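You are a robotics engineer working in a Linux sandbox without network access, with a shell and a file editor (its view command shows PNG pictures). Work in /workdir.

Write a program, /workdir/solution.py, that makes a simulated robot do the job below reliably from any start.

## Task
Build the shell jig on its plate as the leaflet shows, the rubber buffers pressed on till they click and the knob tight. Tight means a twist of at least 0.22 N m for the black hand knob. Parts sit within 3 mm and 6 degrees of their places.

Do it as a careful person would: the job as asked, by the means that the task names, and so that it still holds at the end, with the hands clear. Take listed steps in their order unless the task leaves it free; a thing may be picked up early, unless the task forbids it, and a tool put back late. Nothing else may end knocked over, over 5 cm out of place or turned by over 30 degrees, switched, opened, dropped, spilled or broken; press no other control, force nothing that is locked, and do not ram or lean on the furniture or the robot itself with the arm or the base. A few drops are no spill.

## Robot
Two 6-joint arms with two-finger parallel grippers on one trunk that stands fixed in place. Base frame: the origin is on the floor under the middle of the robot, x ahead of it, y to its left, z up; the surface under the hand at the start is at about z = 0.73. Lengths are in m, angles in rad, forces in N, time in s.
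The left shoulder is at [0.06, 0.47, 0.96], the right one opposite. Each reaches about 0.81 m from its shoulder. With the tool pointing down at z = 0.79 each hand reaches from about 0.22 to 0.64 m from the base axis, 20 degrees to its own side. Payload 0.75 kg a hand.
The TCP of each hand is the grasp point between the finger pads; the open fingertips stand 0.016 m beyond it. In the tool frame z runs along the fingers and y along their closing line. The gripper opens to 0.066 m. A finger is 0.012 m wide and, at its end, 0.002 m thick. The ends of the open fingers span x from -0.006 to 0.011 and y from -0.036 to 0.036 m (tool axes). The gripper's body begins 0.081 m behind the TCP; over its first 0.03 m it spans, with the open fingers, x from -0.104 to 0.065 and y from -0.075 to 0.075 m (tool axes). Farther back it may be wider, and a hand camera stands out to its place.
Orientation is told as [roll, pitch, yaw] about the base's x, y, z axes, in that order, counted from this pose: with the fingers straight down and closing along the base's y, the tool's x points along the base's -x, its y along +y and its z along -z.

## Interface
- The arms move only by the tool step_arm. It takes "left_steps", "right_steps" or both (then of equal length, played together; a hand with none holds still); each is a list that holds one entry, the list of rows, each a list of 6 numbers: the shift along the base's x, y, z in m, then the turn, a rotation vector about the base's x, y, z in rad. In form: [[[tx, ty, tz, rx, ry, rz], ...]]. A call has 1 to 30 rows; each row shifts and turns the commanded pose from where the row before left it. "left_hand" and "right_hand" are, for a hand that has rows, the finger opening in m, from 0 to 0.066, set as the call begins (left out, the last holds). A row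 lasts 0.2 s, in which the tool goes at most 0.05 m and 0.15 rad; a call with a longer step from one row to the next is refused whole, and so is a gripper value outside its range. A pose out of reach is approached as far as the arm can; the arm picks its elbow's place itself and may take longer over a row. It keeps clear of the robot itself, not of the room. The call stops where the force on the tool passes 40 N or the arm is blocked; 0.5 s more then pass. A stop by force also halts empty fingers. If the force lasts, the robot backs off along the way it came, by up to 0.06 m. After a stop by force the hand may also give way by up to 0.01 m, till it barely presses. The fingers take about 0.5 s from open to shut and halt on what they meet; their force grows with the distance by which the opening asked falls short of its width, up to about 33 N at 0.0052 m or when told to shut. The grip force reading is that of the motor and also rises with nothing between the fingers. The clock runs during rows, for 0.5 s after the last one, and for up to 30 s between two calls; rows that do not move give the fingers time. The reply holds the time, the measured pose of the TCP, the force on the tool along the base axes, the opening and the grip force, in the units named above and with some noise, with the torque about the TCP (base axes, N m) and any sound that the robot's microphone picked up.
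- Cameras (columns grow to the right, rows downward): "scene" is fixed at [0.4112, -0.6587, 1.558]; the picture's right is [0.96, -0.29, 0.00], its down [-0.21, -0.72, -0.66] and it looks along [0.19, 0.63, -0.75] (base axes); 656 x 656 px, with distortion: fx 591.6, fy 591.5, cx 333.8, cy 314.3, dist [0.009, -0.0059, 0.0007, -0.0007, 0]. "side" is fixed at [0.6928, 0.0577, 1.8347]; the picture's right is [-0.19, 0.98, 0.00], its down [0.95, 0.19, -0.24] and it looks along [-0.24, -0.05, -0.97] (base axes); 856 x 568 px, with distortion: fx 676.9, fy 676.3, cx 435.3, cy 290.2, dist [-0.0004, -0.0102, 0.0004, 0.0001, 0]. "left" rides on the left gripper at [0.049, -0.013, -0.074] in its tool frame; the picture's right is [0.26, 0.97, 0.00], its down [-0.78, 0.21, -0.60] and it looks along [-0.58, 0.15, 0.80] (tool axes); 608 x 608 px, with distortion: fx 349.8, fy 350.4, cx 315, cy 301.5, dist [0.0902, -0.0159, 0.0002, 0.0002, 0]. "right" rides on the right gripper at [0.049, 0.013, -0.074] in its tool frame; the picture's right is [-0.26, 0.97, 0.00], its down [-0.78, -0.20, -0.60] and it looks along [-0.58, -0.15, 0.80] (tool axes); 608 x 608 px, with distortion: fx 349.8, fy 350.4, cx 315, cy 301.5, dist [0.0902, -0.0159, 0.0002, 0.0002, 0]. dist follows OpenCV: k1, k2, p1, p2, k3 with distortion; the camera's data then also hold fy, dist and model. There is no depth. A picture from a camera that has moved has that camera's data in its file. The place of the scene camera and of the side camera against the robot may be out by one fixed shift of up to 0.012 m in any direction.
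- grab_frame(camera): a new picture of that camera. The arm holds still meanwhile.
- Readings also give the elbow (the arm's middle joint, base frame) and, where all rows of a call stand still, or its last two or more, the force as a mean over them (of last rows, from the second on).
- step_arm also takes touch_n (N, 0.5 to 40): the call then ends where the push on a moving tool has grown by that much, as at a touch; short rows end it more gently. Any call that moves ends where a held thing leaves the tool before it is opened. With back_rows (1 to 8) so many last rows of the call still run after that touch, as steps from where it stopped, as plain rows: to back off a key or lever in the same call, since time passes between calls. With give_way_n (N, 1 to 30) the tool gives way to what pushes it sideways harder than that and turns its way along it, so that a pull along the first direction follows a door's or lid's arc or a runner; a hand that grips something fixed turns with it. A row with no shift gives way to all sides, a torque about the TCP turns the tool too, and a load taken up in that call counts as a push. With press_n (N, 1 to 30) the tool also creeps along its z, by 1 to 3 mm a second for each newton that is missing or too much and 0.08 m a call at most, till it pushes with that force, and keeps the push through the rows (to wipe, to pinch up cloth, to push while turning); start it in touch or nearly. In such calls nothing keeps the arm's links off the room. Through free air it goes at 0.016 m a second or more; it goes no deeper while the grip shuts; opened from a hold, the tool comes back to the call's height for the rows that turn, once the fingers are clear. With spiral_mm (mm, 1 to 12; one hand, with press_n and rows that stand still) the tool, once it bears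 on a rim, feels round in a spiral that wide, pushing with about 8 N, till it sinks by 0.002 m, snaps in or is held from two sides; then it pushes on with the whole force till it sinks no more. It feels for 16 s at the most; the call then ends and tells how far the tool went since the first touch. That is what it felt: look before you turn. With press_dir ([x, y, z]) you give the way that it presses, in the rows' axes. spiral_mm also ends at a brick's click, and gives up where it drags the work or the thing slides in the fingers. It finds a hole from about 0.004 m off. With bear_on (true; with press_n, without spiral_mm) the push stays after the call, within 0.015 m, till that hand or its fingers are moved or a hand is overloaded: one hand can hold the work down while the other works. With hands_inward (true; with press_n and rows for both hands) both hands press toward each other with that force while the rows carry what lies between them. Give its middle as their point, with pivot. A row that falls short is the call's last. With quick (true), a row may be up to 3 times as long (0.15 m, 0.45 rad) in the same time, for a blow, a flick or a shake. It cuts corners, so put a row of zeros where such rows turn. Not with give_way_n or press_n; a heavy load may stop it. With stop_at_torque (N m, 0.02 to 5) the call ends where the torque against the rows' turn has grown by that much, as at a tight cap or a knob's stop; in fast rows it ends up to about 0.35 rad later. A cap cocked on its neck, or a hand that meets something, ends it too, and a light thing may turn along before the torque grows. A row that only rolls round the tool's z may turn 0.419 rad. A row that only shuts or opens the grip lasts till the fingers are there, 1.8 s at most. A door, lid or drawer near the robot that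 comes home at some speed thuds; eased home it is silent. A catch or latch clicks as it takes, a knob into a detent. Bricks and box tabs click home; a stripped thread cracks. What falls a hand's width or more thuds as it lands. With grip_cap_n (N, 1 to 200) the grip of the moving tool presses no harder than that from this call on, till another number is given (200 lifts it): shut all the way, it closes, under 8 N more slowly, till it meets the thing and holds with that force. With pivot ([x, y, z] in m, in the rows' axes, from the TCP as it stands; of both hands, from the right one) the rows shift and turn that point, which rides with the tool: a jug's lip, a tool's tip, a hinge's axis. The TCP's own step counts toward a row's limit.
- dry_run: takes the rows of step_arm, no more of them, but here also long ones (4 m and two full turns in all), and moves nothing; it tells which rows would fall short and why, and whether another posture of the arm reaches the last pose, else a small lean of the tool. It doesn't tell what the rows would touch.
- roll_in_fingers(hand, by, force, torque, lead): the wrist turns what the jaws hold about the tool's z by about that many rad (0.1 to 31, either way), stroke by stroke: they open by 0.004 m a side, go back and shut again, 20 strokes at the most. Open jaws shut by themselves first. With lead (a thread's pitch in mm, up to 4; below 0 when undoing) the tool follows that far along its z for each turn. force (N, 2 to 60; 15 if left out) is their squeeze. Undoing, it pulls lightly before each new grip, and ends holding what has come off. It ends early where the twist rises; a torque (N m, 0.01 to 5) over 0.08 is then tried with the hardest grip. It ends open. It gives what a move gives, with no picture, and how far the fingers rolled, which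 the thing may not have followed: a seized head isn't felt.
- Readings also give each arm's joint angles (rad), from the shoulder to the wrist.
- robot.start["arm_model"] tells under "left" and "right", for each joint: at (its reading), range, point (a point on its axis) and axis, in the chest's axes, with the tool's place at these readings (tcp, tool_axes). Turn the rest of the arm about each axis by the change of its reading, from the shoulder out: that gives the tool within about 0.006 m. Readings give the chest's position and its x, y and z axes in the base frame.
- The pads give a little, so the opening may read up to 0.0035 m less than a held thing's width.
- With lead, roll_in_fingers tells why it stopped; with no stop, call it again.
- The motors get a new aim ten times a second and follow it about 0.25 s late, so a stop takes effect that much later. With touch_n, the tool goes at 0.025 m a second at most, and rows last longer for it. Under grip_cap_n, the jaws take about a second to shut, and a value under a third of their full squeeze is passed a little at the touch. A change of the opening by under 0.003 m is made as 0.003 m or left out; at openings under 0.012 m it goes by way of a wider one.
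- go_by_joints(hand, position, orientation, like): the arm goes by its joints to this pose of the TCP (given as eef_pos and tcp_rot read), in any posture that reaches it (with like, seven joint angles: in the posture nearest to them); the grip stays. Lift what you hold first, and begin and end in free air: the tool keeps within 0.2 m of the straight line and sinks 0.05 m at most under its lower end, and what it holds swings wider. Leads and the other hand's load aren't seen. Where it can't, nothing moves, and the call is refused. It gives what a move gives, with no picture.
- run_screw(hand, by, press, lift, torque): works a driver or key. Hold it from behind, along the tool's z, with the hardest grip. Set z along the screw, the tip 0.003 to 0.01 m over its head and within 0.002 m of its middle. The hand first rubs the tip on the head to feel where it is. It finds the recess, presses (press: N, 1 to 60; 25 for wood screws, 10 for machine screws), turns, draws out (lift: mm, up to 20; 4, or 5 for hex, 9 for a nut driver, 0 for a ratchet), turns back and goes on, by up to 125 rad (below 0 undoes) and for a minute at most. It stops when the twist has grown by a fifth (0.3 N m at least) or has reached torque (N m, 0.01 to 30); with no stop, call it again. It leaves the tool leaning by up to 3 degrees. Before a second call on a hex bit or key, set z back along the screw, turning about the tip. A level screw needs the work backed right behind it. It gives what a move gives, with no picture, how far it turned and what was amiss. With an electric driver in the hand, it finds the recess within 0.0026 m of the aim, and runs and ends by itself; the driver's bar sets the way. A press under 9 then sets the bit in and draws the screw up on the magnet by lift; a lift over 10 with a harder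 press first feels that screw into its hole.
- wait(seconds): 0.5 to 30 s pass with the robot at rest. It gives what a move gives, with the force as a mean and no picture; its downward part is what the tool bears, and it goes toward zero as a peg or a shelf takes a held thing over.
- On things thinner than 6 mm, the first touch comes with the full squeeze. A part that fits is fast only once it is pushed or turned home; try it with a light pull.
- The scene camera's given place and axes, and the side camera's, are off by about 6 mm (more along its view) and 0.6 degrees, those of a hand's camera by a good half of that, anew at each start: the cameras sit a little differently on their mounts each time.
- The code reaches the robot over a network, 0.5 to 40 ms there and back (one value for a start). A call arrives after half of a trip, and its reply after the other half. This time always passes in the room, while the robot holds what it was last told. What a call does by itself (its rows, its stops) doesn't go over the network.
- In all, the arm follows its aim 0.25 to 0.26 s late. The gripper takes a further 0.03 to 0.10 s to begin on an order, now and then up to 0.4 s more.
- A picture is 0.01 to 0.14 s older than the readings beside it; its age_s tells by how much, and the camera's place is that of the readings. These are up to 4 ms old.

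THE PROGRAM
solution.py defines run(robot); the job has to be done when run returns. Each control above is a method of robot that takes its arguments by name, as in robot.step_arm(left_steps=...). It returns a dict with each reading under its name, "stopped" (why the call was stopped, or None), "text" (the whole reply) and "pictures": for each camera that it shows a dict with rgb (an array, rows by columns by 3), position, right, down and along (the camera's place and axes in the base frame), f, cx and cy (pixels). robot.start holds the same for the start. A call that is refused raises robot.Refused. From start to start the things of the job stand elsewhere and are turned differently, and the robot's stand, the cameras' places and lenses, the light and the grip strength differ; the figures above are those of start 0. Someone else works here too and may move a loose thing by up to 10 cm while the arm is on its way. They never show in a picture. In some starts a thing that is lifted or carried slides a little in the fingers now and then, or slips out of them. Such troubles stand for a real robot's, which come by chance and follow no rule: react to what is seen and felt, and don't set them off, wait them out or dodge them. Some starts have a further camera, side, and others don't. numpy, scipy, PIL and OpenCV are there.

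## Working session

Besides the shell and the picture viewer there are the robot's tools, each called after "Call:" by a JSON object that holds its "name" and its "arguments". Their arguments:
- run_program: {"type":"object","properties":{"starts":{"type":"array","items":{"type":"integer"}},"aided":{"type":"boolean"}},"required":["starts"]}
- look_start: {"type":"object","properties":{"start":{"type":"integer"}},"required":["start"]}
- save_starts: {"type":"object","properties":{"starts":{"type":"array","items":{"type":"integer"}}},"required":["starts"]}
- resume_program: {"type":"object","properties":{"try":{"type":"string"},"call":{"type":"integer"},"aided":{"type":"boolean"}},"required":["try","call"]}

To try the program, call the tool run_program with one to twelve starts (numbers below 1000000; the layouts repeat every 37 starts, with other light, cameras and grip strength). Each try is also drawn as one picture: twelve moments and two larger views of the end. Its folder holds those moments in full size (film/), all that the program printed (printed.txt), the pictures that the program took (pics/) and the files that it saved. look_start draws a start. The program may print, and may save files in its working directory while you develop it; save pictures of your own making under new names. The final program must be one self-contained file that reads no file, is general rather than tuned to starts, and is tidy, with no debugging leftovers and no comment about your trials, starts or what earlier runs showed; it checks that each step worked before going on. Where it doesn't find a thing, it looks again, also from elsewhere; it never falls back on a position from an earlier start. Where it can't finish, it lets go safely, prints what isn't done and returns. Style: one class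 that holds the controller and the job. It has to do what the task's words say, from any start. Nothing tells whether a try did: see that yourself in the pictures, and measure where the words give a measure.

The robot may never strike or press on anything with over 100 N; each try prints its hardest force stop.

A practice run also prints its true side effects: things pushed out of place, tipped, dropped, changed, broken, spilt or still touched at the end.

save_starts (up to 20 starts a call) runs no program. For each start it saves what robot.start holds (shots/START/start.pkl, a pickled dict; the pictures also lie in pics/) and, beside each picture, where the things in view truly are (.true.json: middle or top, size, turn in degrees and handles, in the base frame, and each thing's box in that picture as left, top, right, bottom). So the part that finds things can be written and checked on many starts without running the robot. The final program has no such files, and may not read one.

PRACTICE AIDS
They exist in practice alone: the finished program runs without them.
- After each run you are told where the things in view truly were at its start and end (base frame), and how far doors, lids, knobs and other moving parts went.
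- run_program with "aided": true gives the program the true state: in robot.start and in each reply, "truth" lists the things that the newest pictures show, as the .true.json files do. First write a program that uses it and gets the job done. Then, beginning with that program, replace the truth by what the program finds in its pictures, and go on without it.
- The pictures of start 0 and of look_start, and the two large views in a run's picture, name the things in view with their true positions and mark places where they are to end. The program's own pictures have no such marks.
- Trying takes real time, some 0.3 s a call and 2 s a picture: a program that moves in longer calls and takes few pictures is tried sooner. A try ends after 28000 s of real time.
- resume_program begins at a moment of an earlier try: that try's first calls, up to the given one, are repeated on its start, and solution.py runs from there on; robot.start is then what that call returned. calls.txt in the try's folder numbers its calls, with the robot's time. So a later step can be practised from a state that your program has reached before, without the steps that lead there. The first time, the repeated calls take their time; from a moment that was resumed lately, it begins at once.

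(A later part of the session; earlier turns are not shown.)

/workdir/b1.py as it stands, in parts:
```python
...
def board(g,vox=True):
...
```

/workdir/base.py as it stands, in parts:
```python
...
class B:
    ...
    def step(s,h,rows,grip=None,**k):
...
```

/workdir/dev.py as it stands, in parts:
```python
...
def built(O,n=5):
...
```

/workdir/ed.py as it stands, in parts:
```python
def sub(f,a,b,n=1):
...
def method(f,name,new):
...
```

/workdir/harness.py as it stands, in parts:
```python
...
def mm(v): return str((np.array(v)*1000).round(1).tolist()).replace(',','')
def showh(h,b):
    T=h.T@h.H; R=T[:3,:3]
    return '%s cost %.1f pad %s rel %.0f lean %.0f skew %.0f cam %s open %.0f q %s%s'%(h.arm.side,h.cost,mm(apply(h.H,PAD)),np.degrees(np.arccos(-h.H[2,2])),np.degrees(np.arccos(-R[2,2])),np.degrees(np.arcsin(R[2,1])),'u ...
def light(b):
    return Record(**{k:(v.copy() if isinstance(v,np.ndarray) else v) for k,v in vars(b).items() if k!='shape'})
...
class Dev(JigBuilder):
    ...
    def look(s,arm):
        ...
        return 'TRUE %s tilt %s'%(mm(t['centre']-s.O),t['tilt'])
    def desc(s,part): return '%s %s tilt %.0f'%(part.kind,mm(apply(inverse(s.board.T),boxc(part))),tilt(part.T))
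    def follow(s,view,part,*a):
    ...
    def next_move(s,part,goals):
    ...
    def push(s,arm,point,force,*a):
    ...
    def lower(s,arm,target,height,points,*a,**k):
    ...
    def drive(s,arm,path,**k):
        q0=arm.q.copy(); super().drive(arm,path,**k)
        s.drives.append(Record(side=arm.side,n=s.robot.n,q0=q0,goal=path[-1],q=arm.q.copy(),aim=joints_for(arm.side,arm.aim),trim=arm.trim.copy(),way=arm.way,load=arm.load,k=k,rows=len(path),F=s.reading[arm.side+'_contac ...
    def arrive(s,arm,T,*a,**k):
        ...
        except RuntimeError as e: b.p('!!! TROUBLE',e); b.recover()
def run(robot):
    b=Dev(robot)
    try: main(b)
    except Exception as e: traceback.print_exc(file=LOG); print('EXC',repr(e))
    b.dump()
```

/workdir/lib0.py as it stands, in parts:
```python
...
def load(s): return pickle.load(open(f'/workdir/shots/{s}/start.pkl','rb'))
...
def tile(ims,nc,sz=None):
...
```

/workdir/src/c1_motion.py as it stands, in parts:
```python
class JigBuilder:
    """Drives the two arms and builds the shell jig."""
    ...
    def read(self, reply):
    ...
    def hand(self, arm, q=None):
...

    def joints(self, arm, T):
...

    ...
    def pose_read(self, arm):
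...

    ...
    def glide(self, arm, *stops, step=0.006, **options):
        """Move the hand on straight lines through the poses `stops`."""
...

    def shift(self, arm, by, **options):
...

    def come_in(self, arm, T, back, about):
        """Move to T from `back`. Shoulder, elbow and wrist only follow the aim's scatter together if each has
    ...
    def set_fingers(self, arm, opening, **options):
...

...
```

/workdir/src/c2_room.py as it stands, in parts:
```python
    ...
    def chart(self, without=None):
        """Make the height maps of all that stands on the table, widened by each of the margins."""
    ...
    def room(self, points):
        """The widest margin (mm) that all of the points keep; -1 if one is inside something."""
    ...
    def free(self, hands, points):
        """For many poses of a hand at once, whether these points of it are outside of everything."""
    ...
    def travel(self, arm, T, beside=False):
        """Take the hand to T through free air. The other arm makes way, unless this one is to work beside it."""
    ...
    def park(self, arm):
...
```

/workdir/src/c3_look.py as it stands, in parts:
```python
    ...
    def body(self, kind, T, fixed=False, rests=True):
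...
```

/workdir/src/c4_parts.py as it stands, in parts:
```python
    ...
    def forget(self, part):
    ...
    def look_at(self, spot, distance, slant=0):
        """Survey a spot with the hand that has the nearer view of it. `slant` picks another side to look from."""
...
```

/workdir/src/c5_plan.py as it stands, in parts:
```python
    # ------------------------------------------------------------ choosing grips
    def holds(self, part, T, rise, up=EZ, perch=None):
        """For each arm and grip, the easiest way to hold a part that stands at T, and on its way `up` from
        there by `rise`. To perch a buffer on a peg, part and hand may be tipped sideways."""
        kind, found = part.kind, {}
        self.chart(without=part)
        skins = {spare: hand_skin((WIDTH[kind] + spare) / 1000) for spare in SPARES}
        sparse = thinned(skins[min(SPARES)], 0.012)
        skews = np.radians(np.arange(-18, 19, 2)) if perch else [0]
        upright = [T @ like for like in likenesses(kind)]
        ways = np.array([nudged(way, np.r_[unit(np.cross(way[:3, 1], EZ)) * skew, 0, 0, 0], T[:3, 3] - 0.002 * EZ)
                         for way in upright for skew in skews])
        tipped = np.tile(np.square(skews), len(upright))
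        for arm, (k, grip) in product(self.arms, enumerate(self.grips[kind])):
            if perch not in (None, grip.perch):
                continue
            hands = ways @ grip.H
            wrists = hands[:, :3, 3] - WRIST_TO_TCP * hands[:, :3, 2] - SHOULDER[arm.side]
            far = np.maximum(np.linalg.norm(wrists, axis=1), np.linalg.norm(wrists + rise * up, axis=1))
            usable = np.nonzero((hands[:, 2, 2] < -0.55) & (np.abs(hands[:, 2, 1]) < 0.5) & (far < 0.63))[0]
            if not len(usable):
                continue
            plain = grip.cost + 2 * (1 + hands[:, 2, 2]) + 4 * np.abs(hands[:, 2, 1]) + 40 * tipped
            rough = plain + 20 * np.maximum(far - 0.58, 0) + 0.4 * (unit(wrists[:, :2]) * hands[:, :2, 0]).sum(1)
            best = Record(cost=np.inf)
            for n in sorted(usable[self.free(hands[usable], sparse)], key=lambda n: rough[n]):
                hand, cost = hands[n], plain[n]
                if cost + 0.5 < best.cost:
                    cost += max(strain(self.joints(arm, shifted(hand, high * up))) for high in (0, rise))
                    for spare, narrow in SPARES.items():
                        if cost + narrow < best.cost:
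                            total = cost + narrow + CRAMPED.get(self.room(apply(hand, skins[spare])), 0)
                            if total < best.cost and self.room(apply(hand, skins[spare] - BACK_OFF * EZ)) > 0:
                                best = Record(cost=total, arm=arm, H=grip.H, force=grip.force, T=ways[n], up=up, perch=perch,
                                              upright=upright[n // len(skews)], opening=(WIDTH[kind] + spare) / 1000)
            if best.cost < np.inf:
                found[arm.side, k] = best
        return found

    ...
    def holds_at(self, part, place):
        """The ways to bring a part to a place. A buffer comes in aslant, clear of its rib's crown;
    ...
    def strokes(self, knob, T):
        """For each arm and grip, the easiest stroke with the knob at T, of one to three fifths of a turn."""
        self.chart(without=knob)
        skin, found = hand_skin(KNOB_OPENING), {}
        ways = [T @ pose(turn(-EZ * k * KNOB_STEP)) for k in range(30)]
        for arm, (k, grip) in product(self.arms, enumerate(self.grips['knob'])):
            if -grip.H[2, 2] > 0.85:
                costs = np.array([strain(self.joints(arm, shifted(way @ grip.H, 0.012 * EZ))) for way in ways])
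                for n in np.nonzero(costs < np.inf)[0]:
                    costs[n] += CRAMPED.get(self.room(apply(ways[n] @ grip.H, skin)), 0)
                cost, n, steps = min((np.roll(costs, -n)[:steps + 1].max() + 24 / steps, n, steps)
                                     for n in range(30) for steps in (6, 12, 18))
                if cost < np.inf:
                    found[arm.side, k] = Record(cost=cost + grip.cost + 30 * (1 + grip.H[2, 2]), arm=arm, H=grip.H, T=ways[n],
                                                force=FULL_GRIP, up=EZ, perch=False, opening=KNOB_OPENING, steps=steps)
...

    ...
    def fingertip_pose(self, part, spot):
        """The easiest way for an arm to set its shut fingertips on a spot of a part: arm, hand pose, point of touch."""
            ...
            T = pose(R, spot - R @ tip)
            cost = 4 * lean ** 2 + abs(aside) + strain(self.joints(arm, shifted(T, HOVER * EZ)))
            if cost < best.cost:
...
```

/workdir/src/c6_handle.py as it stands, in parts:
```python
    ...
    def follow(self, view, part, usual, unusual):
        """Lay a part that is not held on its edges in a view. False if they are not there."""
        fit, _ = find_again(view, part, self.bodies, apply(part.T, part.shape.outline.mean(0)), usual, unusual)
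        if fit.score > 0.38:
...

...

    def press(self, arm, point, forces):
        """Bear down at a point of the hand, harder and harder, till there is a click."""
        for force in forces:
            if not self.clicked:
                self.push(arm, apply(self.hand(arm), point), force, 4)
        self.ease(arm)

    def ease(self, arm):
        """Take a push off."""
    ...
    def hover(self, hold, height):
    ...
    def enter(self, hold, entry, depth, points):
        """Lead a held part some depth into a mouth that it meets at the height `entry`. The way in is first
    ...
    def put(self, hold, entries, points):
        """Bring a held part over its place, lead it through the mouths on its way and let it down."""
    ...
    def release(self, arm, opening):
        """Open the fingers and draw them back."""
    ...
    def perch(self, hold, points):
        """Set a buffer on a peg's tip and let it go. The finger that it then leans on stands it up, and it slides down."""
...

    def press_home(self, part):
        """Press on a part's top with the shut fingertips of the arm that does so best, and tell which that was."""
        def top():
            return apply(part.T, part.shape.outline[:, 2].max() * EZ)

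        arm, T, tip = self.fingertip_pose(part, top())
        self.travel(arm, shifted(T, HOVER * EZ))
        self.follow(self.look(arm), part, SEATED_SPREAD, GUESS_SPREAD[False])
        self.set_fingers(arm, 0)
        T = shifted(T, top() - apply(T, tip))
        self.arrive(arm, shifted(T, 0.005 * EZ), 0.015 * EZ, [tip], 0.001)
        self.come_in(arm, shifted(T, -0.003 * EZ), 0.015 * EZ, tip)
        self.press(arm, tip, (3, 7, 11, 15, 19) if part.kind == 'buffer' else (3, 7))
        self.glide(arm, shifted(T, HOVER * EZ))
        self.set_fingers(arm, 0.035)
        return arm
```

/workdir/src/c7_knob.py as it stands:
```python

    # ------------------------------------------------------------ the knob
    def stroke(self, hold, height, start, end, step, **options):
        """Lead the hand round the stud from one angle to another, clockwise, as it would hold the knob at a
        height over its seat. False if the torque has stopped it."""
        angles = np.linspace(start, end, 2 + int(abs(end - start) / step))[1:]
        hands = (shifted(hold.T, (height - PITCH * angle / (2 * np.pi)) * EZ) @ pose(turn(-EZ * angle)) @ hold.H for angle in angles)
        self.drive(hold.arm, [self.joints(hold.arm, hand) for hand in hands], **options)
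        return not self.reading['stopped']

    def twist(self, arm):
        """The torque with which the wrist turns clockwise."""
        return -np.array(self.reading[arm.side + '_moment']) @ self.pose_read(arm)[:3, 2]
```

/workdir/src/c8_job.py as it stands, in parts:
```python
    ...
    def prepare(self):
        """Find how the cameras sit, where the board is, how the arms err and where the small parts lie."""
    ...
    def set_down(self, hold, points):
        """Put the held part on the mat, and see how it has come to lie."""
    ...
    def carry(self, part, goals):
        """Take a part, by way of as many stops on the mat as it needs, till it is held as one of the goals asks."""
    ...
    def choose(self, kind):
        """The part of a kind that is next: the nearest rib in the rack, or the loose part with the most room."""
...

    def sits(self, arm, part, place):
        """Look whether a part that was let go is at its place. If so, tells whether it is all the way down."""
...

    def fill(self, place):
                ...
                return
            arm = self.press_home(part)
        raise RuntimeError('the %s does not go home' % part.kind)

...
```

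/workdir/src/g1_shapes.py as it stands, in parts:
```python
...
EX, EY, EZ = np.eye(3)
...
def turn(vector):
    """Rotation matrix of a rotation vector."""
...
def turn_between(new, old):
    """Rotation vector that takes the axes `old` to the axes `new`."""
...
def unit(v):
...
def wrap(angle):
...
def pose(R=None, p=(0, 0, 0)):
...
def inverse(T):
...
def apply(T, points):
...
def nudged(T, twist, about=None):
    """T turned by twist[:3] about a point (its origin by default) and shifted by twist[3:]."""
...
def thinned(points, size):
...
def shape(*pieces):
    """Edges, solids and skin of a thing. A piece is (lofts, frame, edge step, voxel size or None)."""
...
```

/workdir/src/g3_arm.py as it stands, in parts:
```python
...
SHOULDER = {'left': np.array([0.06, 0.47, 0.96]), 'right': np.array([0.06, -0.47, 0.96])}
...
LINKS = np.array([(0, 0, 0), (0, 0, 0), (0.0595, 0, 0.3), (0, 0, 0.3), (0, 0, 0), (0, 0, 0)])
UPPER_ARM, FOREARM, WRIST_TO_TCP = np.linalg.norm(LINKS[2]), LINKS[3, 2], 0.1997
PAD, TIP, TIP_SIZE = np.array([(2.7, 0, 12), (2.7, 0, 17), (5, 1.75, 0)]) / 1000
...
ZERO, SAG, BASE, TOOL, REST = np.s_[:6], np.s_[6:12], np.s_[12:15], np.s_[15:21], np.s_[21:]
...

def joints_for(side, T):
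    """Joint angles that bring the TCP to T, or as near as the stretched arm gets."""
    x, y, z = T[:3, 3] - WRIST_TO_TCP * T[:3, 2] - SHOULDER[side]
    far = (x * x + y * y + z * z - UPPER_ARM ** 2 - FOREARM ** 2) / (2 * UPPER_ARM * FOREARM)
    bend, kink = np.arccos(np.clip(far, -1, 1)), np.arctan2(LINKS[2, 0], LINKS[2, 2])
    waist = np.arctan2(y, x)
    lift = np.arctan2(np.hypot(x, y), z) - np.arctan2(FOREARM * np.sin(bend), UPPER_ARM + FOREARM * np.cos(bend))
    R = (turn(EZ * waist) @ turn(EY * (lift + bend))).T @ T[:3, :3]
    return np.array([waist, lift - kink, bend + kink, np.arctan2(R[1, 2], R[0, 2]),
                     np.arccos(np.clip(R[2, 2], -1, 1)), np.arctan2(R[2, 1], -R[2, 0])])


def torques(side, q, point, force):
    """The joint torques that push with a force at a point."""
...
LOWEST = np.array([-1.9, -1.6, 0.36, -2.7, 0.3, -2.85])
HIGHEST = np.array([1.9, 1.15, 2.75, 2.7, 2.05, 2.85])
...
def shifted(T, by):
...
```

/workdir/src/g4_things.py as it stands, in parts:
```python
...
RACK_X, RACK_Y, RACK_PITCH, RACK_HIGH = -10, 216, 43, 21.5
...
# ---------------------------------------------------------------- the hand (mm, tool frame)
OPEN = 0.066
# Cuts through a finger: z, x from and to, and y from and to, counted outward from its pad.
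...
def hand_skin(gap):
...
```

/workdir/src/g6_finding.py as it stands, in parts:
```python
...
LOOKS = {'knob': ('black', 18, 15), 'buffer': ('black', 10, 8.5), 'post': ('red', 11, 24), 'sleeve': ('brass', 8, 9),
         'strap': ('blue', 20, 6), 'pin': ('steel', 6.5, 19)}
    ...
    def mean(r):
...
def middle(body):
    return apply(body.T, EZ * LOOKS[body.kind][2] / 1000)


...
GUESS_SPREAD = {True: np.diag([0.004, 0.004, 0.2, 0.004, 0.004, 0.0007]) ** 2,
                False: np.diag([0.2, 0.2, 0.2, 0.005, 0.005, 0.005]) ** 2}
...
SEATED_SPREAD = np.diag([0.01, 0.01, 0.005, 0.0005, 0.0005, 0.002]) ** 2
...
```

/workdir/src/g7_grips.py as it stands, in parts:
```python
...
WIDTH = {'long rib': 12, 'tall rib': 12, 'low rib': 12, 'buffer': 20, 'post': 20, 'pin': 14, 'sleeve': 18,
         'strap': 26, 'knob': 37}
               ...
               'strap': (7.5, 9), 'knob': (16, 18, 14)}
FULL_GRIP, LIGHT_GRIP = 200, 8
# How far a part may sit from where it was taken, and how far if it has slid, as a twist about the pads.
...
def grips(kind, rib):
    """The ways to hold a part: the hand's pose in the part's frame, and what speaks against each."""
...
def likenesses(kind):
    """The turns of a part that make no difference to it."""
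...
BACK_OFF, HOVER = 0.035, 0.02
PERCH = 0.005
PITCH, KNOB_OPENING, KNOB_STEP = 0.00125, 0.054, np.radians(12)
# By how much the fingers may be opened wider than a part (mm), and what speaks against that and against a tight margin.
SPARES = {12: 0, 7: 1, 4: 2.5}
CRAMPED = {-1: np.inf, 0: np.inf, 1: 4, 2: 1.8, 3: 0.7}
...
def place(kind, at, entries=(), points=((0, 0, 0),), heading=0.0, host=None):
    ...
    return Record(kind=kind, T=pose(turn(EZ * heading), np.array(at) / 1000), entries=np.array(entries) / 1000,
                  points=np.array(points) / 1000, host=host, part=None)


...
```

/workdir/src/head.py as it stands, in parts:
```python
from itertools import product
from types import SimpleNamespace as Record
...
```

```bash
cd /workdir && grep -v 'look\|arrive\|CHECK\|examine' runs/024_start2/log.txt | cut -c1-175 | tail -62
```

```text
restore 0.002474831488348192
[0 2s] === PLACE 7 buffer [56.0 0.0 72.1]
[3 30s] !!! TROUBLE there is no way to get at the buffer
[3 30s] === PLACE 9 buffer [56.0 0.0 72.1]
[7 97s] PLAN 37s buffer [-66.9 -248.1 8.4] tilt 0 
     take right cost 2.0 pad [0.0 0.0 10.0] rel 24 lean 24 skew 0 cam under open 32 q [ 0.79  0.72  1.58 -0.5   0.82  1.69] 
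     put  right cost 2.4 pad [0.0 0.0 10.0] rel 24 lean 24 skew 0 cam under open 32 q [1.02 0.94 1.12 0.02 0.67 0.09] at [-140.0 -10.0 0.0] tilt 0
[10 120s]   follow True [-0.5 -0.5 -0.5 -0.9 -0.5 -0.2] buffer [-67.8 -248.6 8.2] tilt 0 TRUE [-68.0 -248.0 8.0] tilt 0
[14 128s] picked buffer gap 0.0172
[16 137s]   held 0.70 grip [-1.1 -9.4 0.3 -1.1 -0.1 0.0] buffer [-141.3 -9.7 30.0] tilt 1 TRUE [-141.0 -9.0 29.0] tilt 0
[21 152s]     push 1.0 moved [-3.0 1.6 -0.5 0.0 -0.7 -2.4] F [4.5, 8.6, 6.1] gap 0.0172
[22 157s]     push 2 moved [-2.4 -4.3 -0.4 -0.1 0.0 -0.0] F [-2.6, -3.1, 9.7] gap 0.0172
[22 157s]   lower to -1.0 False calls 3 off [4.7 -12.8 -3.5 0.4 1.8 1.6]
[26 169s]   follow True [0.4 -0.4 -0.8 0.9 -0.5 -0.1] buffer [-139.5 -7.8 8.4] tilt 0 TRUE [-139.0 -8.0 8.0] tilt 0
[26 183s] PLAN 14s buffer [-139.5 -7.8 8.4] tilt 0 
     take left cost 1.6 pad [0.0 0.0 10.0] rel 15 lean 15 skew 0 cam under open 32 q [-0.97  0.69  1.6   0.26  0.6  -0.78] 
     put  left cost 4.6 pad [0.0 0.0 10.0] rel 15 lean 15 skew -0 cam under open 32 q [-0.65  0.95  0.78  0.25  1.22 -1.04] at [56.6 62.1 85.7] tilt 0
[30 202s]   follow True [-0.0 -0.4 -0.9 -0.1 0.2 -0.1] buffer [-139.6 -7.6 8.3] tilt 0 TRUE [-139.0 -8.0 8.0] tilt 0
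[35 212s] picked buffer gap 0.0172
[38 224s]   held 0.76 grip [1.2 -7.4 -0.4 -0.5 0.0 0.1] buffer [61.0 66.8 117.3] tilt 1 TRUE [61.0 66.0 118.0] tilt 1
[41 234s]   lower to 5.0 True calls 1 off [-6.5 -3.3 -1.6 -1.4 -0.7 -2.3]
[43 240s]     push 2.5 moved [1.0 -0.2 -0.3 -0.0 0.1 -0.1] F [5.4, -4.1, 12.5] gap 0.0191
   SOUND 44 heard: snap
[44 244s]     push 5 moved [1.8 3.3 0.2 -0.2 0.5 -1.3] F [-1.5, 0.9, 15.4] gap 0.0191
[44 244s]   lower to -1.0 False calls 3 off [-5.2 -5.4 -5.7 -0.9 -0.7 2.4]
[48 253s] === PLACE 5 buffer [56.0 0.0 94.9]
[52 332s] PLAN 47s buffer [4.2 -291.6 8.5] tilt 0 
     take right cost 1.9 pad [0.0 0.0 10.0] rel 24 lean 24 skew 0 cam under open 32 q [ 0.59  0.72  1.57 -0.45  0.6   1.14] 
     put  right cost 2.5 pad [0.0 0.0 10.0] rel 24 lean 24 skew 0 cam under open 32 q [1.02 0.95 1.1  0.02 0.67 0.09] at [-140.0 -10.0 0.0] tilt 0
[55 357s]   follow True [-0.1 -0.4 0.2 0.5 -0.1 -0.1] buffer [4.8 -291.7 8.3] tilt 0 TRUE [4.0 -291.0 8.0] tilt 0
[59 365s] picked buffer gap 0.0168
[61 375s]   held 0.70 grip [-0.3 -6.6 -0.1 -0.1 -0.2 -0.3] buffer [-142.1 -11.2 28.8] tilt 0 TRUE [-142.0 -11.0 29.0] tilt 0
[65 387s]     push 1.0 moved [1.3 0.3 0.7 0.1 0.3 -0.1] F [-7.5, -12.0, 8.1] gap 0.0164
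[66 390s]     push 2 moved [-1.3 -0.2 1.6 0.1 -0.0 -0.1] F [3.4, 6.9, 9.0] gap 0.0164
[66 390s]   lower to -1.0 False calls 3 off [11.5 -5.9 3.7 2.5 4.5 1.3]
[70 399s]   follow True [0.4 -0.3 0.2 1.3 -0.5 -0.1] buffer [-137.5 -5.4 8.4] tilt 0 TRUE [-137.0 -5.0 8.0] tilt 0
[70 415s] PLAN 16s buffer [-137.5 -5.4 8.4] tilt 0 
     take left cost 3.9 pad [1.3 0.0 14.7] rel 28 lean 28 skew 0 cam under open 32 q [-1.09  0.73  1.56  0.71  0.76 -1.81] 
     put  left cost 4.9 pad [1.3 0.0 14.7] rel 28 lean 28 skew -4 cam under open 32 q [-0.74  0.84  0.92  0.32  0.93 -0.87] perch at [56.7 0.2 114.4] tilt 4
[73 435s]   follow True [0.2 -0.6 -1.2 0.0 0.1 -0.2] buffer [-137.5 -5.4 8.2] tilt 0 TRUE [-137.0 -5.0 8.0] tilt 0
[78 446s] picked buffer gap 0.0168
[80 458s]   held 0.76 grip [-1.6 -10.5 0.7 -0.7 0.1 0.5] buffer [64.4 4.7 141.4] tilt 4 TRUE [64.0 4.0 141.0] tilt 4
[86 477s]   lower to 0.0 True calls 1 off [-0.5 -24.0 -11.1 0.8 -1.5 -2.2]
[92 490s]   follow True [-1.1 -1.6 0.0 -0.1 -0.0 0.6] buffer [56.7 0.1 119.5] tilt 0 TRUE [57.0 -1.0 120.0] tilt 0
[96 500s]     push 3 moved [9.0 0.7 -8.1 -1.2 0.2 -0.9] F [5.6, -3.8, 11.1] gap 0.0
[97 504s]     push 7 moved [7.6 -1.5 -10.9 -0.4 0.4 -0.7] F [7.7, -5.8, 19.6] gap 0.0
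   SOUND 98 heard: snap
[98 508s]     push 11 moved [6.1 -5.7 -11.9 0.3 0.9 -0.7] F [10.5, -7.7, 28.0] gap 0.0
[101 514s] === PLACE 8 buffer [-56.0 0.0 72.1]
[105 546s] PLAN 11s buffer [62.0 -308.6 8.4] tilt 0 
     take right cost 2.0 pad [0.0 0.0 10.0] rel 27 lean 27 skew 0 cam under open 32 q [ 0.51  0.82  1.39 -0.45  0.62  1.05] 
     put  right cost 2.2 pad [0.0 0.0 10.0] rel 27 lean 27 skew 0 cam under open 32 q [ 0.92  0.83  1.04 -0.22  0.87  0.63] at [-56.0 -62.1 86.0] tilt 0
[108 563s]   follow True [-0.2 -0.5 -1.3 0.3 -0.1 -0.1] buffer [62.3 -308.7 8.3] tilt 0 TRUE [62.0 -308.0 8.0] tilt 0
[113 572s] picked buffer gap 0.0172
[115 582s]   held 0.63 grip [-1.0 -4.9 0.5 -0.3 -0.1 0.0] buffer [-61.6 -61.7 123.1] tilt 0 TRUE [-62.0 -61.0 123.0] tilt 0
[120 605s]     push 1.25 moved [-13.1 8.2 1.8 -2.0 -2.3 -6.0] F [-5.3, -6.6, 1.8] gap 0.0183
[120 605s]   lower to 5.0 True calls 2 off [-13.3 11.1 1.4 -0.6 -1.2 -1.8]
[122 613s]     push 2.5 moved [-5.1 -4.7 3.4 0.0 -0.2 -0.2] F [-6.0, -7.7, 8.7] gap 0.0187
   SOUND 123 heard: snap
[123 617s]     push 5 moved [-3.6 -1.6 3.6 -0.2 -0.2 -1.0] F [1.0, 1.6, 14.0] gap 0.0187
[123 617s]   lower to -1.0 False calls 3 off [-20.9 2.0 10.0 -0.1 -1.1 2.3]
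```

```bash
cd /workdir && grep '###\|TROUBLE\|STOPPED\|SOUND\|wring\|=== \|CHECKPOINT k' runs/025_start0/log.txt | cut -c1-175 | tail -50; python3 -c "
import json;print(json.load(open('shots/0/pics/000_scene.true.json'))[-1])"
```

```text
[0 2s] === PLACE 11 post [0.0 148.2 4.7]
[46 156s] === PLACE 12 sleeve [0.0 -158.3 14.7]
[69 237s] === PLACE 13 pin [0.0 -186.3 4.7]
[95 330s] === PLACE 14 strap [0.0 -161.8 32.7]
[131 431s] CHECKPOINT k0
[133 436s] ### down height [1.3 0.9 10.1] twist -0.00 gap 0.0354 ('[1.0 -157.0 67.0]', {'yaw': -144.0, 'tilt': 0})
[135 444s] ### pushed height [0.2 0.0 7.8] twist 0.00 gap 0.0354 ('[0.0 -158.0 64.0]', {'yaw': -144.0, 'tilt': 0})
[137 463s] ### turned height [0.2 -0.1 7.3] twist -0.01 gap 0.0354 ('[0.0 -158.0 64.0]', {'yaw': 72.0, 'tilt': 0})
[139 470s] ### pulled height [0.1 0.2 8.0] twist -0.03 gap 0.0354 ('[0.0 -157.0 65.0]', {'yaw': 71.0, 'tilt': 0})
[145 499s] ### stroke 0 h 6.4 height [1.1 -0.9 7.2] twist 0.01 gap 0.0359 ('[0.0 -158.0 63.0]', {'yaw': -72.0, 'tilt': 0})
[161 573s] ### stroke 3 h 4.9 height [0.4 -0.5 5.5] twist -0.03 gap 0.0359 ('[0.0 -158.0 62.0]', {'yaw': -144.0, 'tilt': 0})
[177 656s] ### stroke 6 h 3.4 height [0.4 -0.4 3.0] twist -0.01 gap 0.0359 ('[0.0 -158.0 60.0]', {'yaw': 144.0, 'tilt': 0})
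[193 738s] ### stroke 9 h 1.9 height [0.9 -0.8 1.4] twist -0.01 gap 0.0359 ('[0.0 -158.0 59.0]', {'yaw': 71.0, 'tilt': 0})
[209 820s] ### stroke 12 h 0.4 height [0.7 -0.7 -1.3] twist 0.06 gap 0.0359 ('[0.0 -158.0 57.0]', {'yaw': 0.0, 'tilt': 0})
[225 930s] ### stroke 15 h -1.1 height [-0.2 -0.1 -0.9] twist 0.18 gap 0.0376 ('[0.0 -158.0 57.0]', {'yaw': -165.0, 'tilt': 0})
   STOPPED 240 stopped in row 4 (right hand): the torque grew by the amount asked; the commanded pose is now the measured one
[241 1020s] ### stroke 18 h -2.6 height [0.1 0.9 -2.3] twist -0.04 gap 0.036 ('[0.0 -158.0 57.0]', {'yaw': -168.0, 'tilt': 0})
[241 1020s] CHECKPOINT k1
   STOPPED 243 stopped in row 4 (right hand): the torque grew by the amount asked; the commanded pose is now the measured one
[243 1030s] wring 0.25 [-0.2 -1.9 -2.2 -0.1 0.0 0.0] force: 32.1
[244 1032s] ### wrung height [0.1 0.9 -2.3] twist -0.04 gap 0.0354 ('[0.0 -158.0 57.0]', {'yaw': -168.0, 'tilt': 0})
   STOPPED 245 stopped in row 7 (right hand): the torque grew by the amount asked; the commanded pose is now the measured one
[245 1041s] wring 0.35 [-2.5 -2.8 -16.1 -0.2 0.1 -0.1] er_force: 31.8
[246 1043s] ### wrung height [0.2 0.8 -2.4] twist -0.01 gap 0.0354 ('[0.0 -158.0 57.0]', {'yaw': -169.0, 'tilt': 0})
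   STOPPED 247 stopped in row 17 (right hand): the torque grew by the amount asked; the commanded pose is now the measured one
[247 1063s] wring 0.5 [-4.9 -16.7 -104.0 -0.2 0.4 -0.3] er_force: 32.3
[248 1065s] ### wrung height [0.5 0.8 -2.6] twist -0.02 gap 0.0355 ('[0.0 -158.0 57.0]', {'yaw': -174.0, 'tilt': 0})Traceback (most recent call last):
  File "<string>", line 2, in <module>
    import json;print(json.load(open('shots/0/pics/000_scene.true.json'))[-1])
                      ~~~~~~~~~~~~~~~~~~~~~~~~~~~~~~~~~~~~~~~~~~~~~~~~~~~^^^^
KeyError: -1
```

```bash
cd /workdir
python3 - <<'EOF'
from ed import *
method('g3','joints_for','''
def joints_for(side, T):
    """Joint angles that bring the TCP to T (one pose or many), or as near as the stretched arm gets."""
    x, y, z = (T[..., :3, 3] - WRIST_TO_TCP * T[..., :3, 2] - SHOULDER[side]).T
    far = (x * x + y * y + z * z - UPPER_ARM ** 2 - FOREARM ** 2) / (2 * UPPER_ARM * FOREARM)
    bend, kink = np.arccos(np.clip(far, -1, 1)), np.arctan2(LINKS[2, 0], LINKS[2, 2])
    waist = np.arctan2(y, x)
    lift = np.arctan2(np.hypot(x, y), z) - np.arctan2(FOREARM * np.sin(bend), UPPER_ARM + FOREARM * np.cos(bend))
    forearm = Rotation.from_euler('ZY', np.array([waist, lift + bend]).T).as_matrix()
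    R = np.einsum('...ki,...kj->ij...', forearm, T[..., :3, :3])
    return np.array([waist, lift - kink, bend + kink, np.arctan2(R[1, 2], R[0, 2]),
                     np.arccos(np.clip(R[2, 2], -1, 1)), np.arctan2(R[2, 1], -R[2, 0])]).T
''')
method('g7','strain','''
def strain(arm, hands, shift):
    """What speaks against the postures for these poses of a hand, each with a shift: joints near their limits,
    above all a stretched elbow, and a twisted wrist."""
    hands = np.array(hands)
    hands[:, :3, 3] += shift - arm.error[BASE]
    q = joints_for(arm.side, hands) - arm.error[ZERO]
    spare = np.maximum(np.minimum(q - LOWEST, HIGHEST - q), 0)
    cost = 2 * np.maximum(1 - spare / 0.3, 0).sum(1) + 1.2 / (spare[:, 2] + 0.16) + 0.3 * np.abs(q[:, [3, 5]]).sum(1)
    return np.where(spare.min(1) < 0.05, np.inf, cost)
''')
method('c5','holds','''
    def holds(self, part, T, rise, up=EZ, perch=None):
        """For each arm and grip, the easiest way to hold a part that stands at T, and on its way `up` from
        there by `rise`. To perch a buffer on a peg, part and hand may be tipped sideways."""
        kind, found = part.kind, {}
        self.chart(without=part)
        skins = {spare: hand_skin((WIDTH[kind] + spare) / 1000) for spare in SPARES}
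        sparse = thinned(skins[min(SPARES)], 0.012)
        skews = np.radians(np.arange(-18, 19, 2)) if perch else [0]
        upright = [T @ like for like in likenesses(kind)]
        ways = np.array([nudged(way, np.r_[unit(np.cross(way[:3, 1], EZ)) * skew, 0, 0, 0], T[:3, 3] - 0.002 * EZ)
                         for way in upright for skew in skews])
        tipped = np.tile(np.square(skews), len(upright))
        for arm, (k, grip) in product(self.arms, enumerate(self.grips[kind])):
            if perch not in (None, grip.perch):
                continue
            hands = ways @ grip.H
            usable = np.nonzero((hands[:, 2, 2] < -0.55) & (np.abs(hands[:, 2, 1]) < 0.5))[0]
            if not len(usable):
                continue
            costs = grip.cost + 2 * (1 + hands[:, 2, 2]) + 4 * np.abs(hands[:, 2, 1]) + 40 * tipped
            costs[usable] += np.maximum(*(strain(arm, hands[usable], high * up) for high in (0, rise)))
            usable = usable[costs[usable] < np.inf]
            best = Record(cost=np.inf)
            for n in sorted(usable[self.free(hands[usable], sparse)], key=lambda n: costs[n]):
                for spare, narrow in SPARES.items():
                    if costs[n] + narrow < best.cost:
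                        total = costs[n] + narrow + CRAMPED.get(self.room(apply(hands[n], skins[spare])), 0)
                        if total < best.cost and self.room(apply(hands[n], skins[spare] - BACK_OFF * EZ)) > 0:
                            best = Record(cost=total, arm=arm, H=grip.H, force=grip.force, T=ways[n], up=up, perch=perch,
                                          upright=upright[n // len(skews)], opening=(WIDTH[kind] + spare) / 1000)
            if best.cost < np.inf:
                found[arm.side, k] = best
        return found
''')
sub('c5',"costs = np.array([strain(self.joints(arm, shifted(way @ grip.H, 0.012 * EZ))) for way in ways])","costs = strain(arm, ways @ grip.H, 0.012 * EZ)")
sub('c5',"strain(self.joints(arm, shifted(T, HOVER * EZ)))","strain(arm, [T], HOVER * EZ)[0]")
sub('g6',"""    return apply(body.T, EZ * LOOKS[body.kind][2] / 1000)""","""    return apply(body.T, EZ * LOOKS[body.kind][2] / 1000 if body.kind in LOOKS else body.shape.outline.mean(0))""")
sub('c6',"apply(part.T, part.shape.outline.mean(0)), usual","middle(part), usual")
sub('g7',"host=host, part=None)","host=host, part=None, done=False)")
sub('g7',"FULL_GRIP, LIGHT_GRIP = 200, 8","FULL_GRIP, LIGHT_GRIP, SLIPPING_GRIP = 200, 8, 14")
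sub('g7',"PITCH, KNOB_OPENING, KNOB_STEP = 0.00125, 0.054, np.radians(12)","PITCH, KNOB_OPENING, KNOB_STEP, KNOB_TORQUE = 0.00125, 0.054, np.radians(12), 0.45")
method('c6','press','''
    def press(self, arm, point, forces):
        """Bear down at a point of the hand, harder and harder, till there is a click."""
        for force in forces:
            if not self.clicked and np.linalg.norm(self.reading[arm.side + '_contact_force']) < 32:
                self.push(arm, apply(self.hand(arm), point), force, 4)
        self.ease(arm)
''')
method('c6','press_home','''
    def press_home(self, part):
        """Press on a part's top with the shut fingertips of the arm that does so best, and tell which that was."""
        def top():
            return apply(part.T, part.shape.outline[:, 2].max() * EZ)

        arm, T, tip = self.fingertip_pose(part, top())
        self.travel(arm, shifted(T, HOVER * EZ))
        self.follow(self.look(arm), part, SEATED_SPREAD, SEATED_SPREAD)
        self.set_fingers(arm, 0, grip_cap_n=FULL_GRIP)
        T = shifted(T, top() - apply(T, tip))
        self.arrive(arm, shifted(T, 0.005 * EZ), 0.015 * EZ, [tip], 0.001)
        self.come_in(arm, shifted(T, -0.003 * EZ), 0.015 * EZ, tip)
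        self.press(arm, tip, (3, 7, 10, 13, 16) if part.kind == 'buffer' else (3, 7))
        self.glide(arm, shifted(T, HOVER * EZ))
        self.set_fingers(arm, 0.035)
        return arm
''')
open('src/c7_knob.py','w').write('''
    # ------------------------------------------------------------ the knob
    def stroke(self, hold, height, start, end, step=0.14, **options):
        """Lead the hand clockwise round the stud from one angle to another, as it holds the knob when that
        starts at a height over its seat. True if the knob resists."""
        hands = (shifted(hold.T, max(height - PITCH * angle / (2 * np.pi), -0.0005) * EZ) @ pose(turn(-EZ * angle)) @ hold.H
                 for angle in np.linspace(start, end, 2 + int(abs(end - start) / step))[1:])
        self.drive(hold.arm, [self.joints(hold.arm, hand) for hand in hands], **options)
        twist = np.dot(self.reading[hold.arm.side + '_moment'], self.pose_read(hold.arm)[:3, 2])
        return bool(self.reading['stopped']) or twist > options.get('stop_at_torque', np.inf) + 0.05

    def regrip(self, hold, height, angle, force):
        """Let go of the knob, go back from an angle to where the strokes begin, and take it again."""
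        self.ease(hold.arm)
        self.set_fingers(hold.arm, KNOB_OPENING)
        self.stroke(hold, height + PITCH * angle / (2 * np.pi), angle, 0)
        self.set_fingers(hold.arm, 0, grip_cap_n=force)
        if abs(hold.arm.gap - WIDTH['knob'] / 1000) > 0.005:
            raise RuntimeError('the knob is not on its stud')

    def start_thread(self, hold, place):
        """Set the held knob on the stud, and turn it under a light push till a light pull no longer lifts it.
        Tells its height over its seat."""
        arm, angle = hold.arm, hold.steps * KNOB_STEP
        self.hover(hold, place.entries[0])
        self.enter(hold, place.entries[0], 0.0035, place.points)
        hold.H = inverse(arm.grip)
        for _ in range(6):
            self.push(arm, arm.held.T[:3, 3], 3)
            self.stroke(hold, self.height(arm, hold.T, place.points) - 0.003, 0, angle, 0.1)
            height = self.height(arm, hold.T, place.points)
            self.push(arm, arm.held.T[:3, 3], -3)
            if self.height(arm, hold.T, place.points) < height + 0.002:
                return height
            self.lower(arm, hold.T, height, place.points, 3, 0.001)
            self.regrip(hold, height, angle, FULL_GRIP)
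        raise RuntimeError("the knob's thread does not take")

    def tighten(self, hold, height):
        """Run the knob down in a grip that slips before the thread is strained, then draw it tight slowly."""
        arm, angle, seated = hold.arm, hold.steps * KNOB_STEP, False
        arm.held = None
        for _ in range(70):
            self.regrip(hold, height, self.angle_turned(hold, angle), FULL_GRIP if seated else SLIPPING_GRIP)
            if seated and self.stroke(hold, height, 0, 0.29, 0.01, stop_at_torque=KNOB_TORQUE):
                return self.release(arm, KNOB_OPENING)
            if seated:
                seated = height < 0.002
            else:
                seated = self.stroke(hold, height, 0, angle, stop_at_torque=0.12)
                height -= PITCH * angle / (2 * np.pi)
        raise RuntimeError('the knob does not get tight')

    def angle_turned(self, hold, most):
        """How far the hand is round the stud, on a stroke of at most that angle."""
        return most / 2 - wrap(turn_between(self.hand(hold.arm)[:3, :3], (hold.T @ hold.H)[:3, :3])[2] + most / 2)
''')
s=open('src/c8_job.py').read()
s=s[:s.index('    def sits(')]+'''    def bring(self, place):
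        """Fetch a part and put it in its place. One that slips out right over it may well have gone in."""
        part = self.choose(place.kind)
        part.troubles += 1
        hold = self.carry(part, [place])
        arm, self.clicked = hold.arm, False
        try:
            if place.kind == 'knob':
                self.tighten(hold, self.start_thread(hold, place))
            elif hold.perch:
                self.perch(hold, place.points)
            else:
                self.put(hold, place.entries, place.points)
                if place.kind == 'buffer':
                    self.press(arm, PAD, (8, 11))
                self.release(arm, hold.opening)
        except RuntimeError:
            beside, above, _ = self.misfit(part, place)
            if arm.held and arm.gap > SHUT and beside < 0.01:
                self.shift(arm, max(place.entries[0] + 0.01 - above, 0) * hold.up)
            if arm.gap > SHUT or beside > 0.004 or place.kind == 'knob':
                raise
            self.release(arm, hold.opening)
        part.T = shifted(self.nearest(part, place), 0.002 * EZ * (place.kind == 'buffer' and not self.clicked), self.target(place))
        place.part, part.placed = part, True
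        return arm

    def sits(self, arm, place):
        """Look, if need be from more sides, whether the part that was put in a place is all the way down."""
        part = place.part
        views = (self.look_at(middle(part), 0.16, k - 1) if k or not arm else self.look(arm) for k in range(3))
        found = any(view and self.follow(view, part, SEATED_SPREAD, GUESS_SPREAD[False]) for view in views)
        beside, above, lean = self.misfit(part, place)
        if not found or beside > 0.003 or lean > 0.6 or above > place.entries[0]:
            place.part, part.placed = None, False
            self.lose(part)
            raise RuntimeError('the %s is not in its place' % part.kind)
        return above < 0.002 and lean < 0.07

    def fill(self, place):
        """Bring a part to its place and see that it is home. A buffer is home once it has clicked."""
        arm = None if place.part else self.bring(place)
        for _ in range(3):
            if place.kind == 'buffer' and self.clicked or self.sits(arm, place) and place.kind != 'buffer':
                place.done, place.part.fixed = True, place.kind not in LOOKS
                return
            arm = self.press_home(place.part)
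        raise RuntimeError('the %s does not go home' % place.kind)

    # ------------------------------------------------------------ troubles
    def lose(self, part):
        """Note that a part has to be looked for."""
        if part.kind in LOOKS:
            self.forget(part)
            self.lost[part.kind] = middle(part)

    def put_back(self, arm):
        """Put a held part back where it was taken."""
        part, hold = arm.held, arm.source
        if part.kind in LOOKS:
            return self.set_down(hold, np.array([LOOKS[part.kind][2] * EZ]) / 1000)
        foot = part.shape.outline[:, 2].min()
        self.put(hold, [RACK_HIGH / 1000], np.array([(-0.045, 0, foot), (0.045, 0, foot)]))
        self.release(arm, hold.opening)
        part.T = hold.T

    def recover(self):
        """Put back what is still held, by feel if it can't be made out, note what is lost, and get the hands clear."""
        for arm in self.arms:
            with suppress(RuntimeError):
                if arm.held and arm.gap > SHUT:
                    self.put_back(arm)
            with suppress(RuntimeError):
                if arm.held and arm.gap > SHUT:
                    self.travel(arm, shifted(arm.source.T @ arm.source.H, 2 * HOVER * EZ))
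                    self.glide(arm, arm.source.T @ arm.source.H, step=0.003)
            part, arm.held = arm.held, None
            if part:
                self.lose(part)
                part.T = arm.source.T
            if arm.opening == 0:
                self.release(arm, min(arm.gap + 0.012, OPEN))

    def persist(self, step, *arguments, tries=5):
        """Do a step, and do it anew after a trouble."""
        for left in reversed(range(tries)):
            try:
                return step(*arguments)
            except RuntimeError as trouble:
                print('Trouble:', trouble)
                self.recover()
                if not left:
                    raise

    def build(self):
        try:
            self.prepare()
            self.persist(self.seek, list(LOOKS), None, 2)
            with suppress(RuntimeError):
                self.persist(self.clear_site)
            for place in self.places:
                self.persist(self.fill, place)
        except (RuntimeError, self.robot.Refused) as trouble:
            print('Gave up:', trouble)
        for arm in self.arms:
            with suppress(RuntimeError, self.robot.Refused):
                self.park(arm)
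        left = [place.kind for place in self.places if not place.done]
        print('Not done: ' + ', '.join(left) if left else 'The jig is built and its knob is tight.')
'''
open('src/c8_job.py','w').write(s)
method('c8','misfit','''
    def likest(self, T, kind, other):
        """Of the poses that make no difference from T for a kind of part, the one turned most like another."""
        return min((T @ like for like in likenesses(kind)), key=lambda T: np.abs(T - other)[:3, :3].sum())

    def misfit(self, part, place):
        """How far a part is beside its place and above it, and how much it leans."""
        target = self.target(place)
        T = self.likest(part.T, part.kind, target)
        off = apply(T, place.points) - apply(target, place.points)
        return np.linalg.norm(off[:, :2], axis=1).max(), off[:, 2].max(), np.arccos(min(T[2, 2], 1))
''')
sub('c8',"""        part.T = shifted(self.nearest(part, place), 0.002 * EZ * (place.kind == 'buffer' and not self.clicked), self.target(place))
""","""        part.T = self.likest(self.target(place), part.kind, part.T)
        if place.kind == 'buffer' and not self.clicked:
            part.T = shifted(part.T, 0.002 * EZ)
""")
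sub('g4',"OPEN = 0.066","OPEN, SHUT = 0.066, 0.004")
sub('head',"from itertools","from contextlib import suppress\nfrom itertools")
open('src/tail.py','w').write('''

def run(robot):
    JigBuilder(robot).build()
''')
EOF
cat > t.py <<'EOF'
from dev import *
src=open('harness.py').read(); exec(src[src.index('def showh'):src.index('def light')])
for O in ((0.52,0.03),(0.52,0.08)):
    b=built(O)
    for k in (5,7,9,8,15):
        pl=b.places[k]; part=b.body(pl.kind,b.target(pl)); t=time.time(); hs=b.holds_at(part,pl)
        for side in SHOULDER:
            h=min((h for h in hs.values() if h.arm.side==side),key=lambda h:h.cost,default=None)
            if h: print(O,k,len(hs),'%.1fs'%(time.time()-t),showh(h,b)+' tilt %.0f'%np.degrees(np.arccos(min(1,abs(h.T[2,2]))))+' hd %.0f'%np.degrees(np.arctan2(h.T[1,0],h.T[0,0])))
p=b.body('buffer',b.board.T@pose(p=(0,-0.3,0))); b.bodies.append(p); t=time.time(); r=b.next_move(p,[(b.places[9],b.holds_at(p,b.places[9]))]); print(time.time()-t)
EOF
python3 t.py
```

```text
(0.52, 0.03) 5 40 3.0s left cost 7.3 pad [ 1.2  0.  14.8] rel 34 lean 34 skew -6 cam under open 32 q [-0.79  0.94  0.76  0.38  0.94 -0.88] perch tilt 6 hd -5
(0.52, 0.03) 5 40 3.0s right cost 11.7 pad [ 1.2 -0.8 14.9] rel 40 lean 42 skew 20 cam under open 32 q [ 0.76  0.98  0.76 -0.    0.67  0.54] perch tilt 8 hd 20
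(0.52, 0.03) 7 18 3.7s right cost 10.5 pad [ 1.4 -0.7 14.5] rel 25 lean 29 skew 20 cam under open 32 q [ 0.71  0.95  0.8  -0.06  0.89  0.89] perch tilt 8 hd -5
(0.52, 0.03) 9 26 4.3s left cost 6.6 pad [ 1.4  0.  14.5] rel 20 lean 22 skew -10 cam under open 32 q [-0.67  0.89  0.87  0.17  1.03 -0.94] perch tilt 10 hd 10
(0.52, 0.03) 8 225 0.6s left cost 2.1 pad [0.  0.  8.5] rel 36 lean 36 skew 0 cam under open 32 q [-0.99  0.82  1.14  0.5   0.7  -0.87] tilt 0 hd -25
(0.52, 0.03) 8 225 0.6s right cost 1.6 pad [0.  0.  8.5] rel 24 lean 24 skew 0 cam under open 32 q [ 0.89  0.72  1.24 -0.25  0.81  0.59] tilt 0 hd 25
(0.52, 0.03) 15 66 0.5s right cost 4.5 pad [ 0.   1.1 16. ] rel 0 lean 0 skew 0 cam under open 54 q [ 0.64  0.97  0.82  0.    1.35 -1.45] tilt 0 hd -60
(0.52, 0.08) 5 40 3.5s left cost 4.8 pad [ 1.3  0.  14.7] rel 28 lean 28 skew -2 cam under open 32 q [-0.73  0.87  0.86  0.31  1.01 -0.76] perch tilt 2 hd -5
(0.52, 0.08) 7 14 2.4s left cost 11.7 pad [ 1.3  0.  14.8] rel 30 lean 30 skew -2 cam under open 32 q [-0.76  1.03  0.64  0.16  0.97 -0.39] perch tilt 2 hd -25
(0.52, 0.08) 7 14 2.4s right cost 13.7 pad [ 1.3 -0.8 14.7] rel 32 lean 39 skew 26 cam under open 32 q [ 0.77  0.99  0.79 -0.12  0.7   0.96] perch tilt 14 hd 0
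(0.52, 0.08) 9 45 5.0s left cost 4.6 pad [ 1.4  0.  14.5] rel 18 lean 18 skew -4 cam under open 32 q [-0.62  0.84  0.94  0.2   1.09 -0.87] perch tilt 4 hd 10
(0.52, 0.08) 8 230 1.0s left cost 1.7 pad [0.  0.  8.5] rel 27 lean 27 skew 0 cam under open 32 q [-0.91  0.73  1.24  0.3   0.77 -0.65] tilt 0 hd -25
(0.52, 0.08) 8 230 1.0s right cost 1.9 pad [0.  0.  8.5] rel 30 lean 30 skew 0 cam under open 32 q [ 0.96  0.82  1.1  -0.36  0.8   0.72] tilt 0 hd 25
(0.52, 0.08) 15 30 0.5s right cost 7.5 pad [ 0.   1.1 16. ] rel 12 lean 12 skew -0 cam under open 54 q [ 0.67  0.96  0.87  0.13  1.15 -0.63] tilt 0 hd -108
13.08412790298462
```

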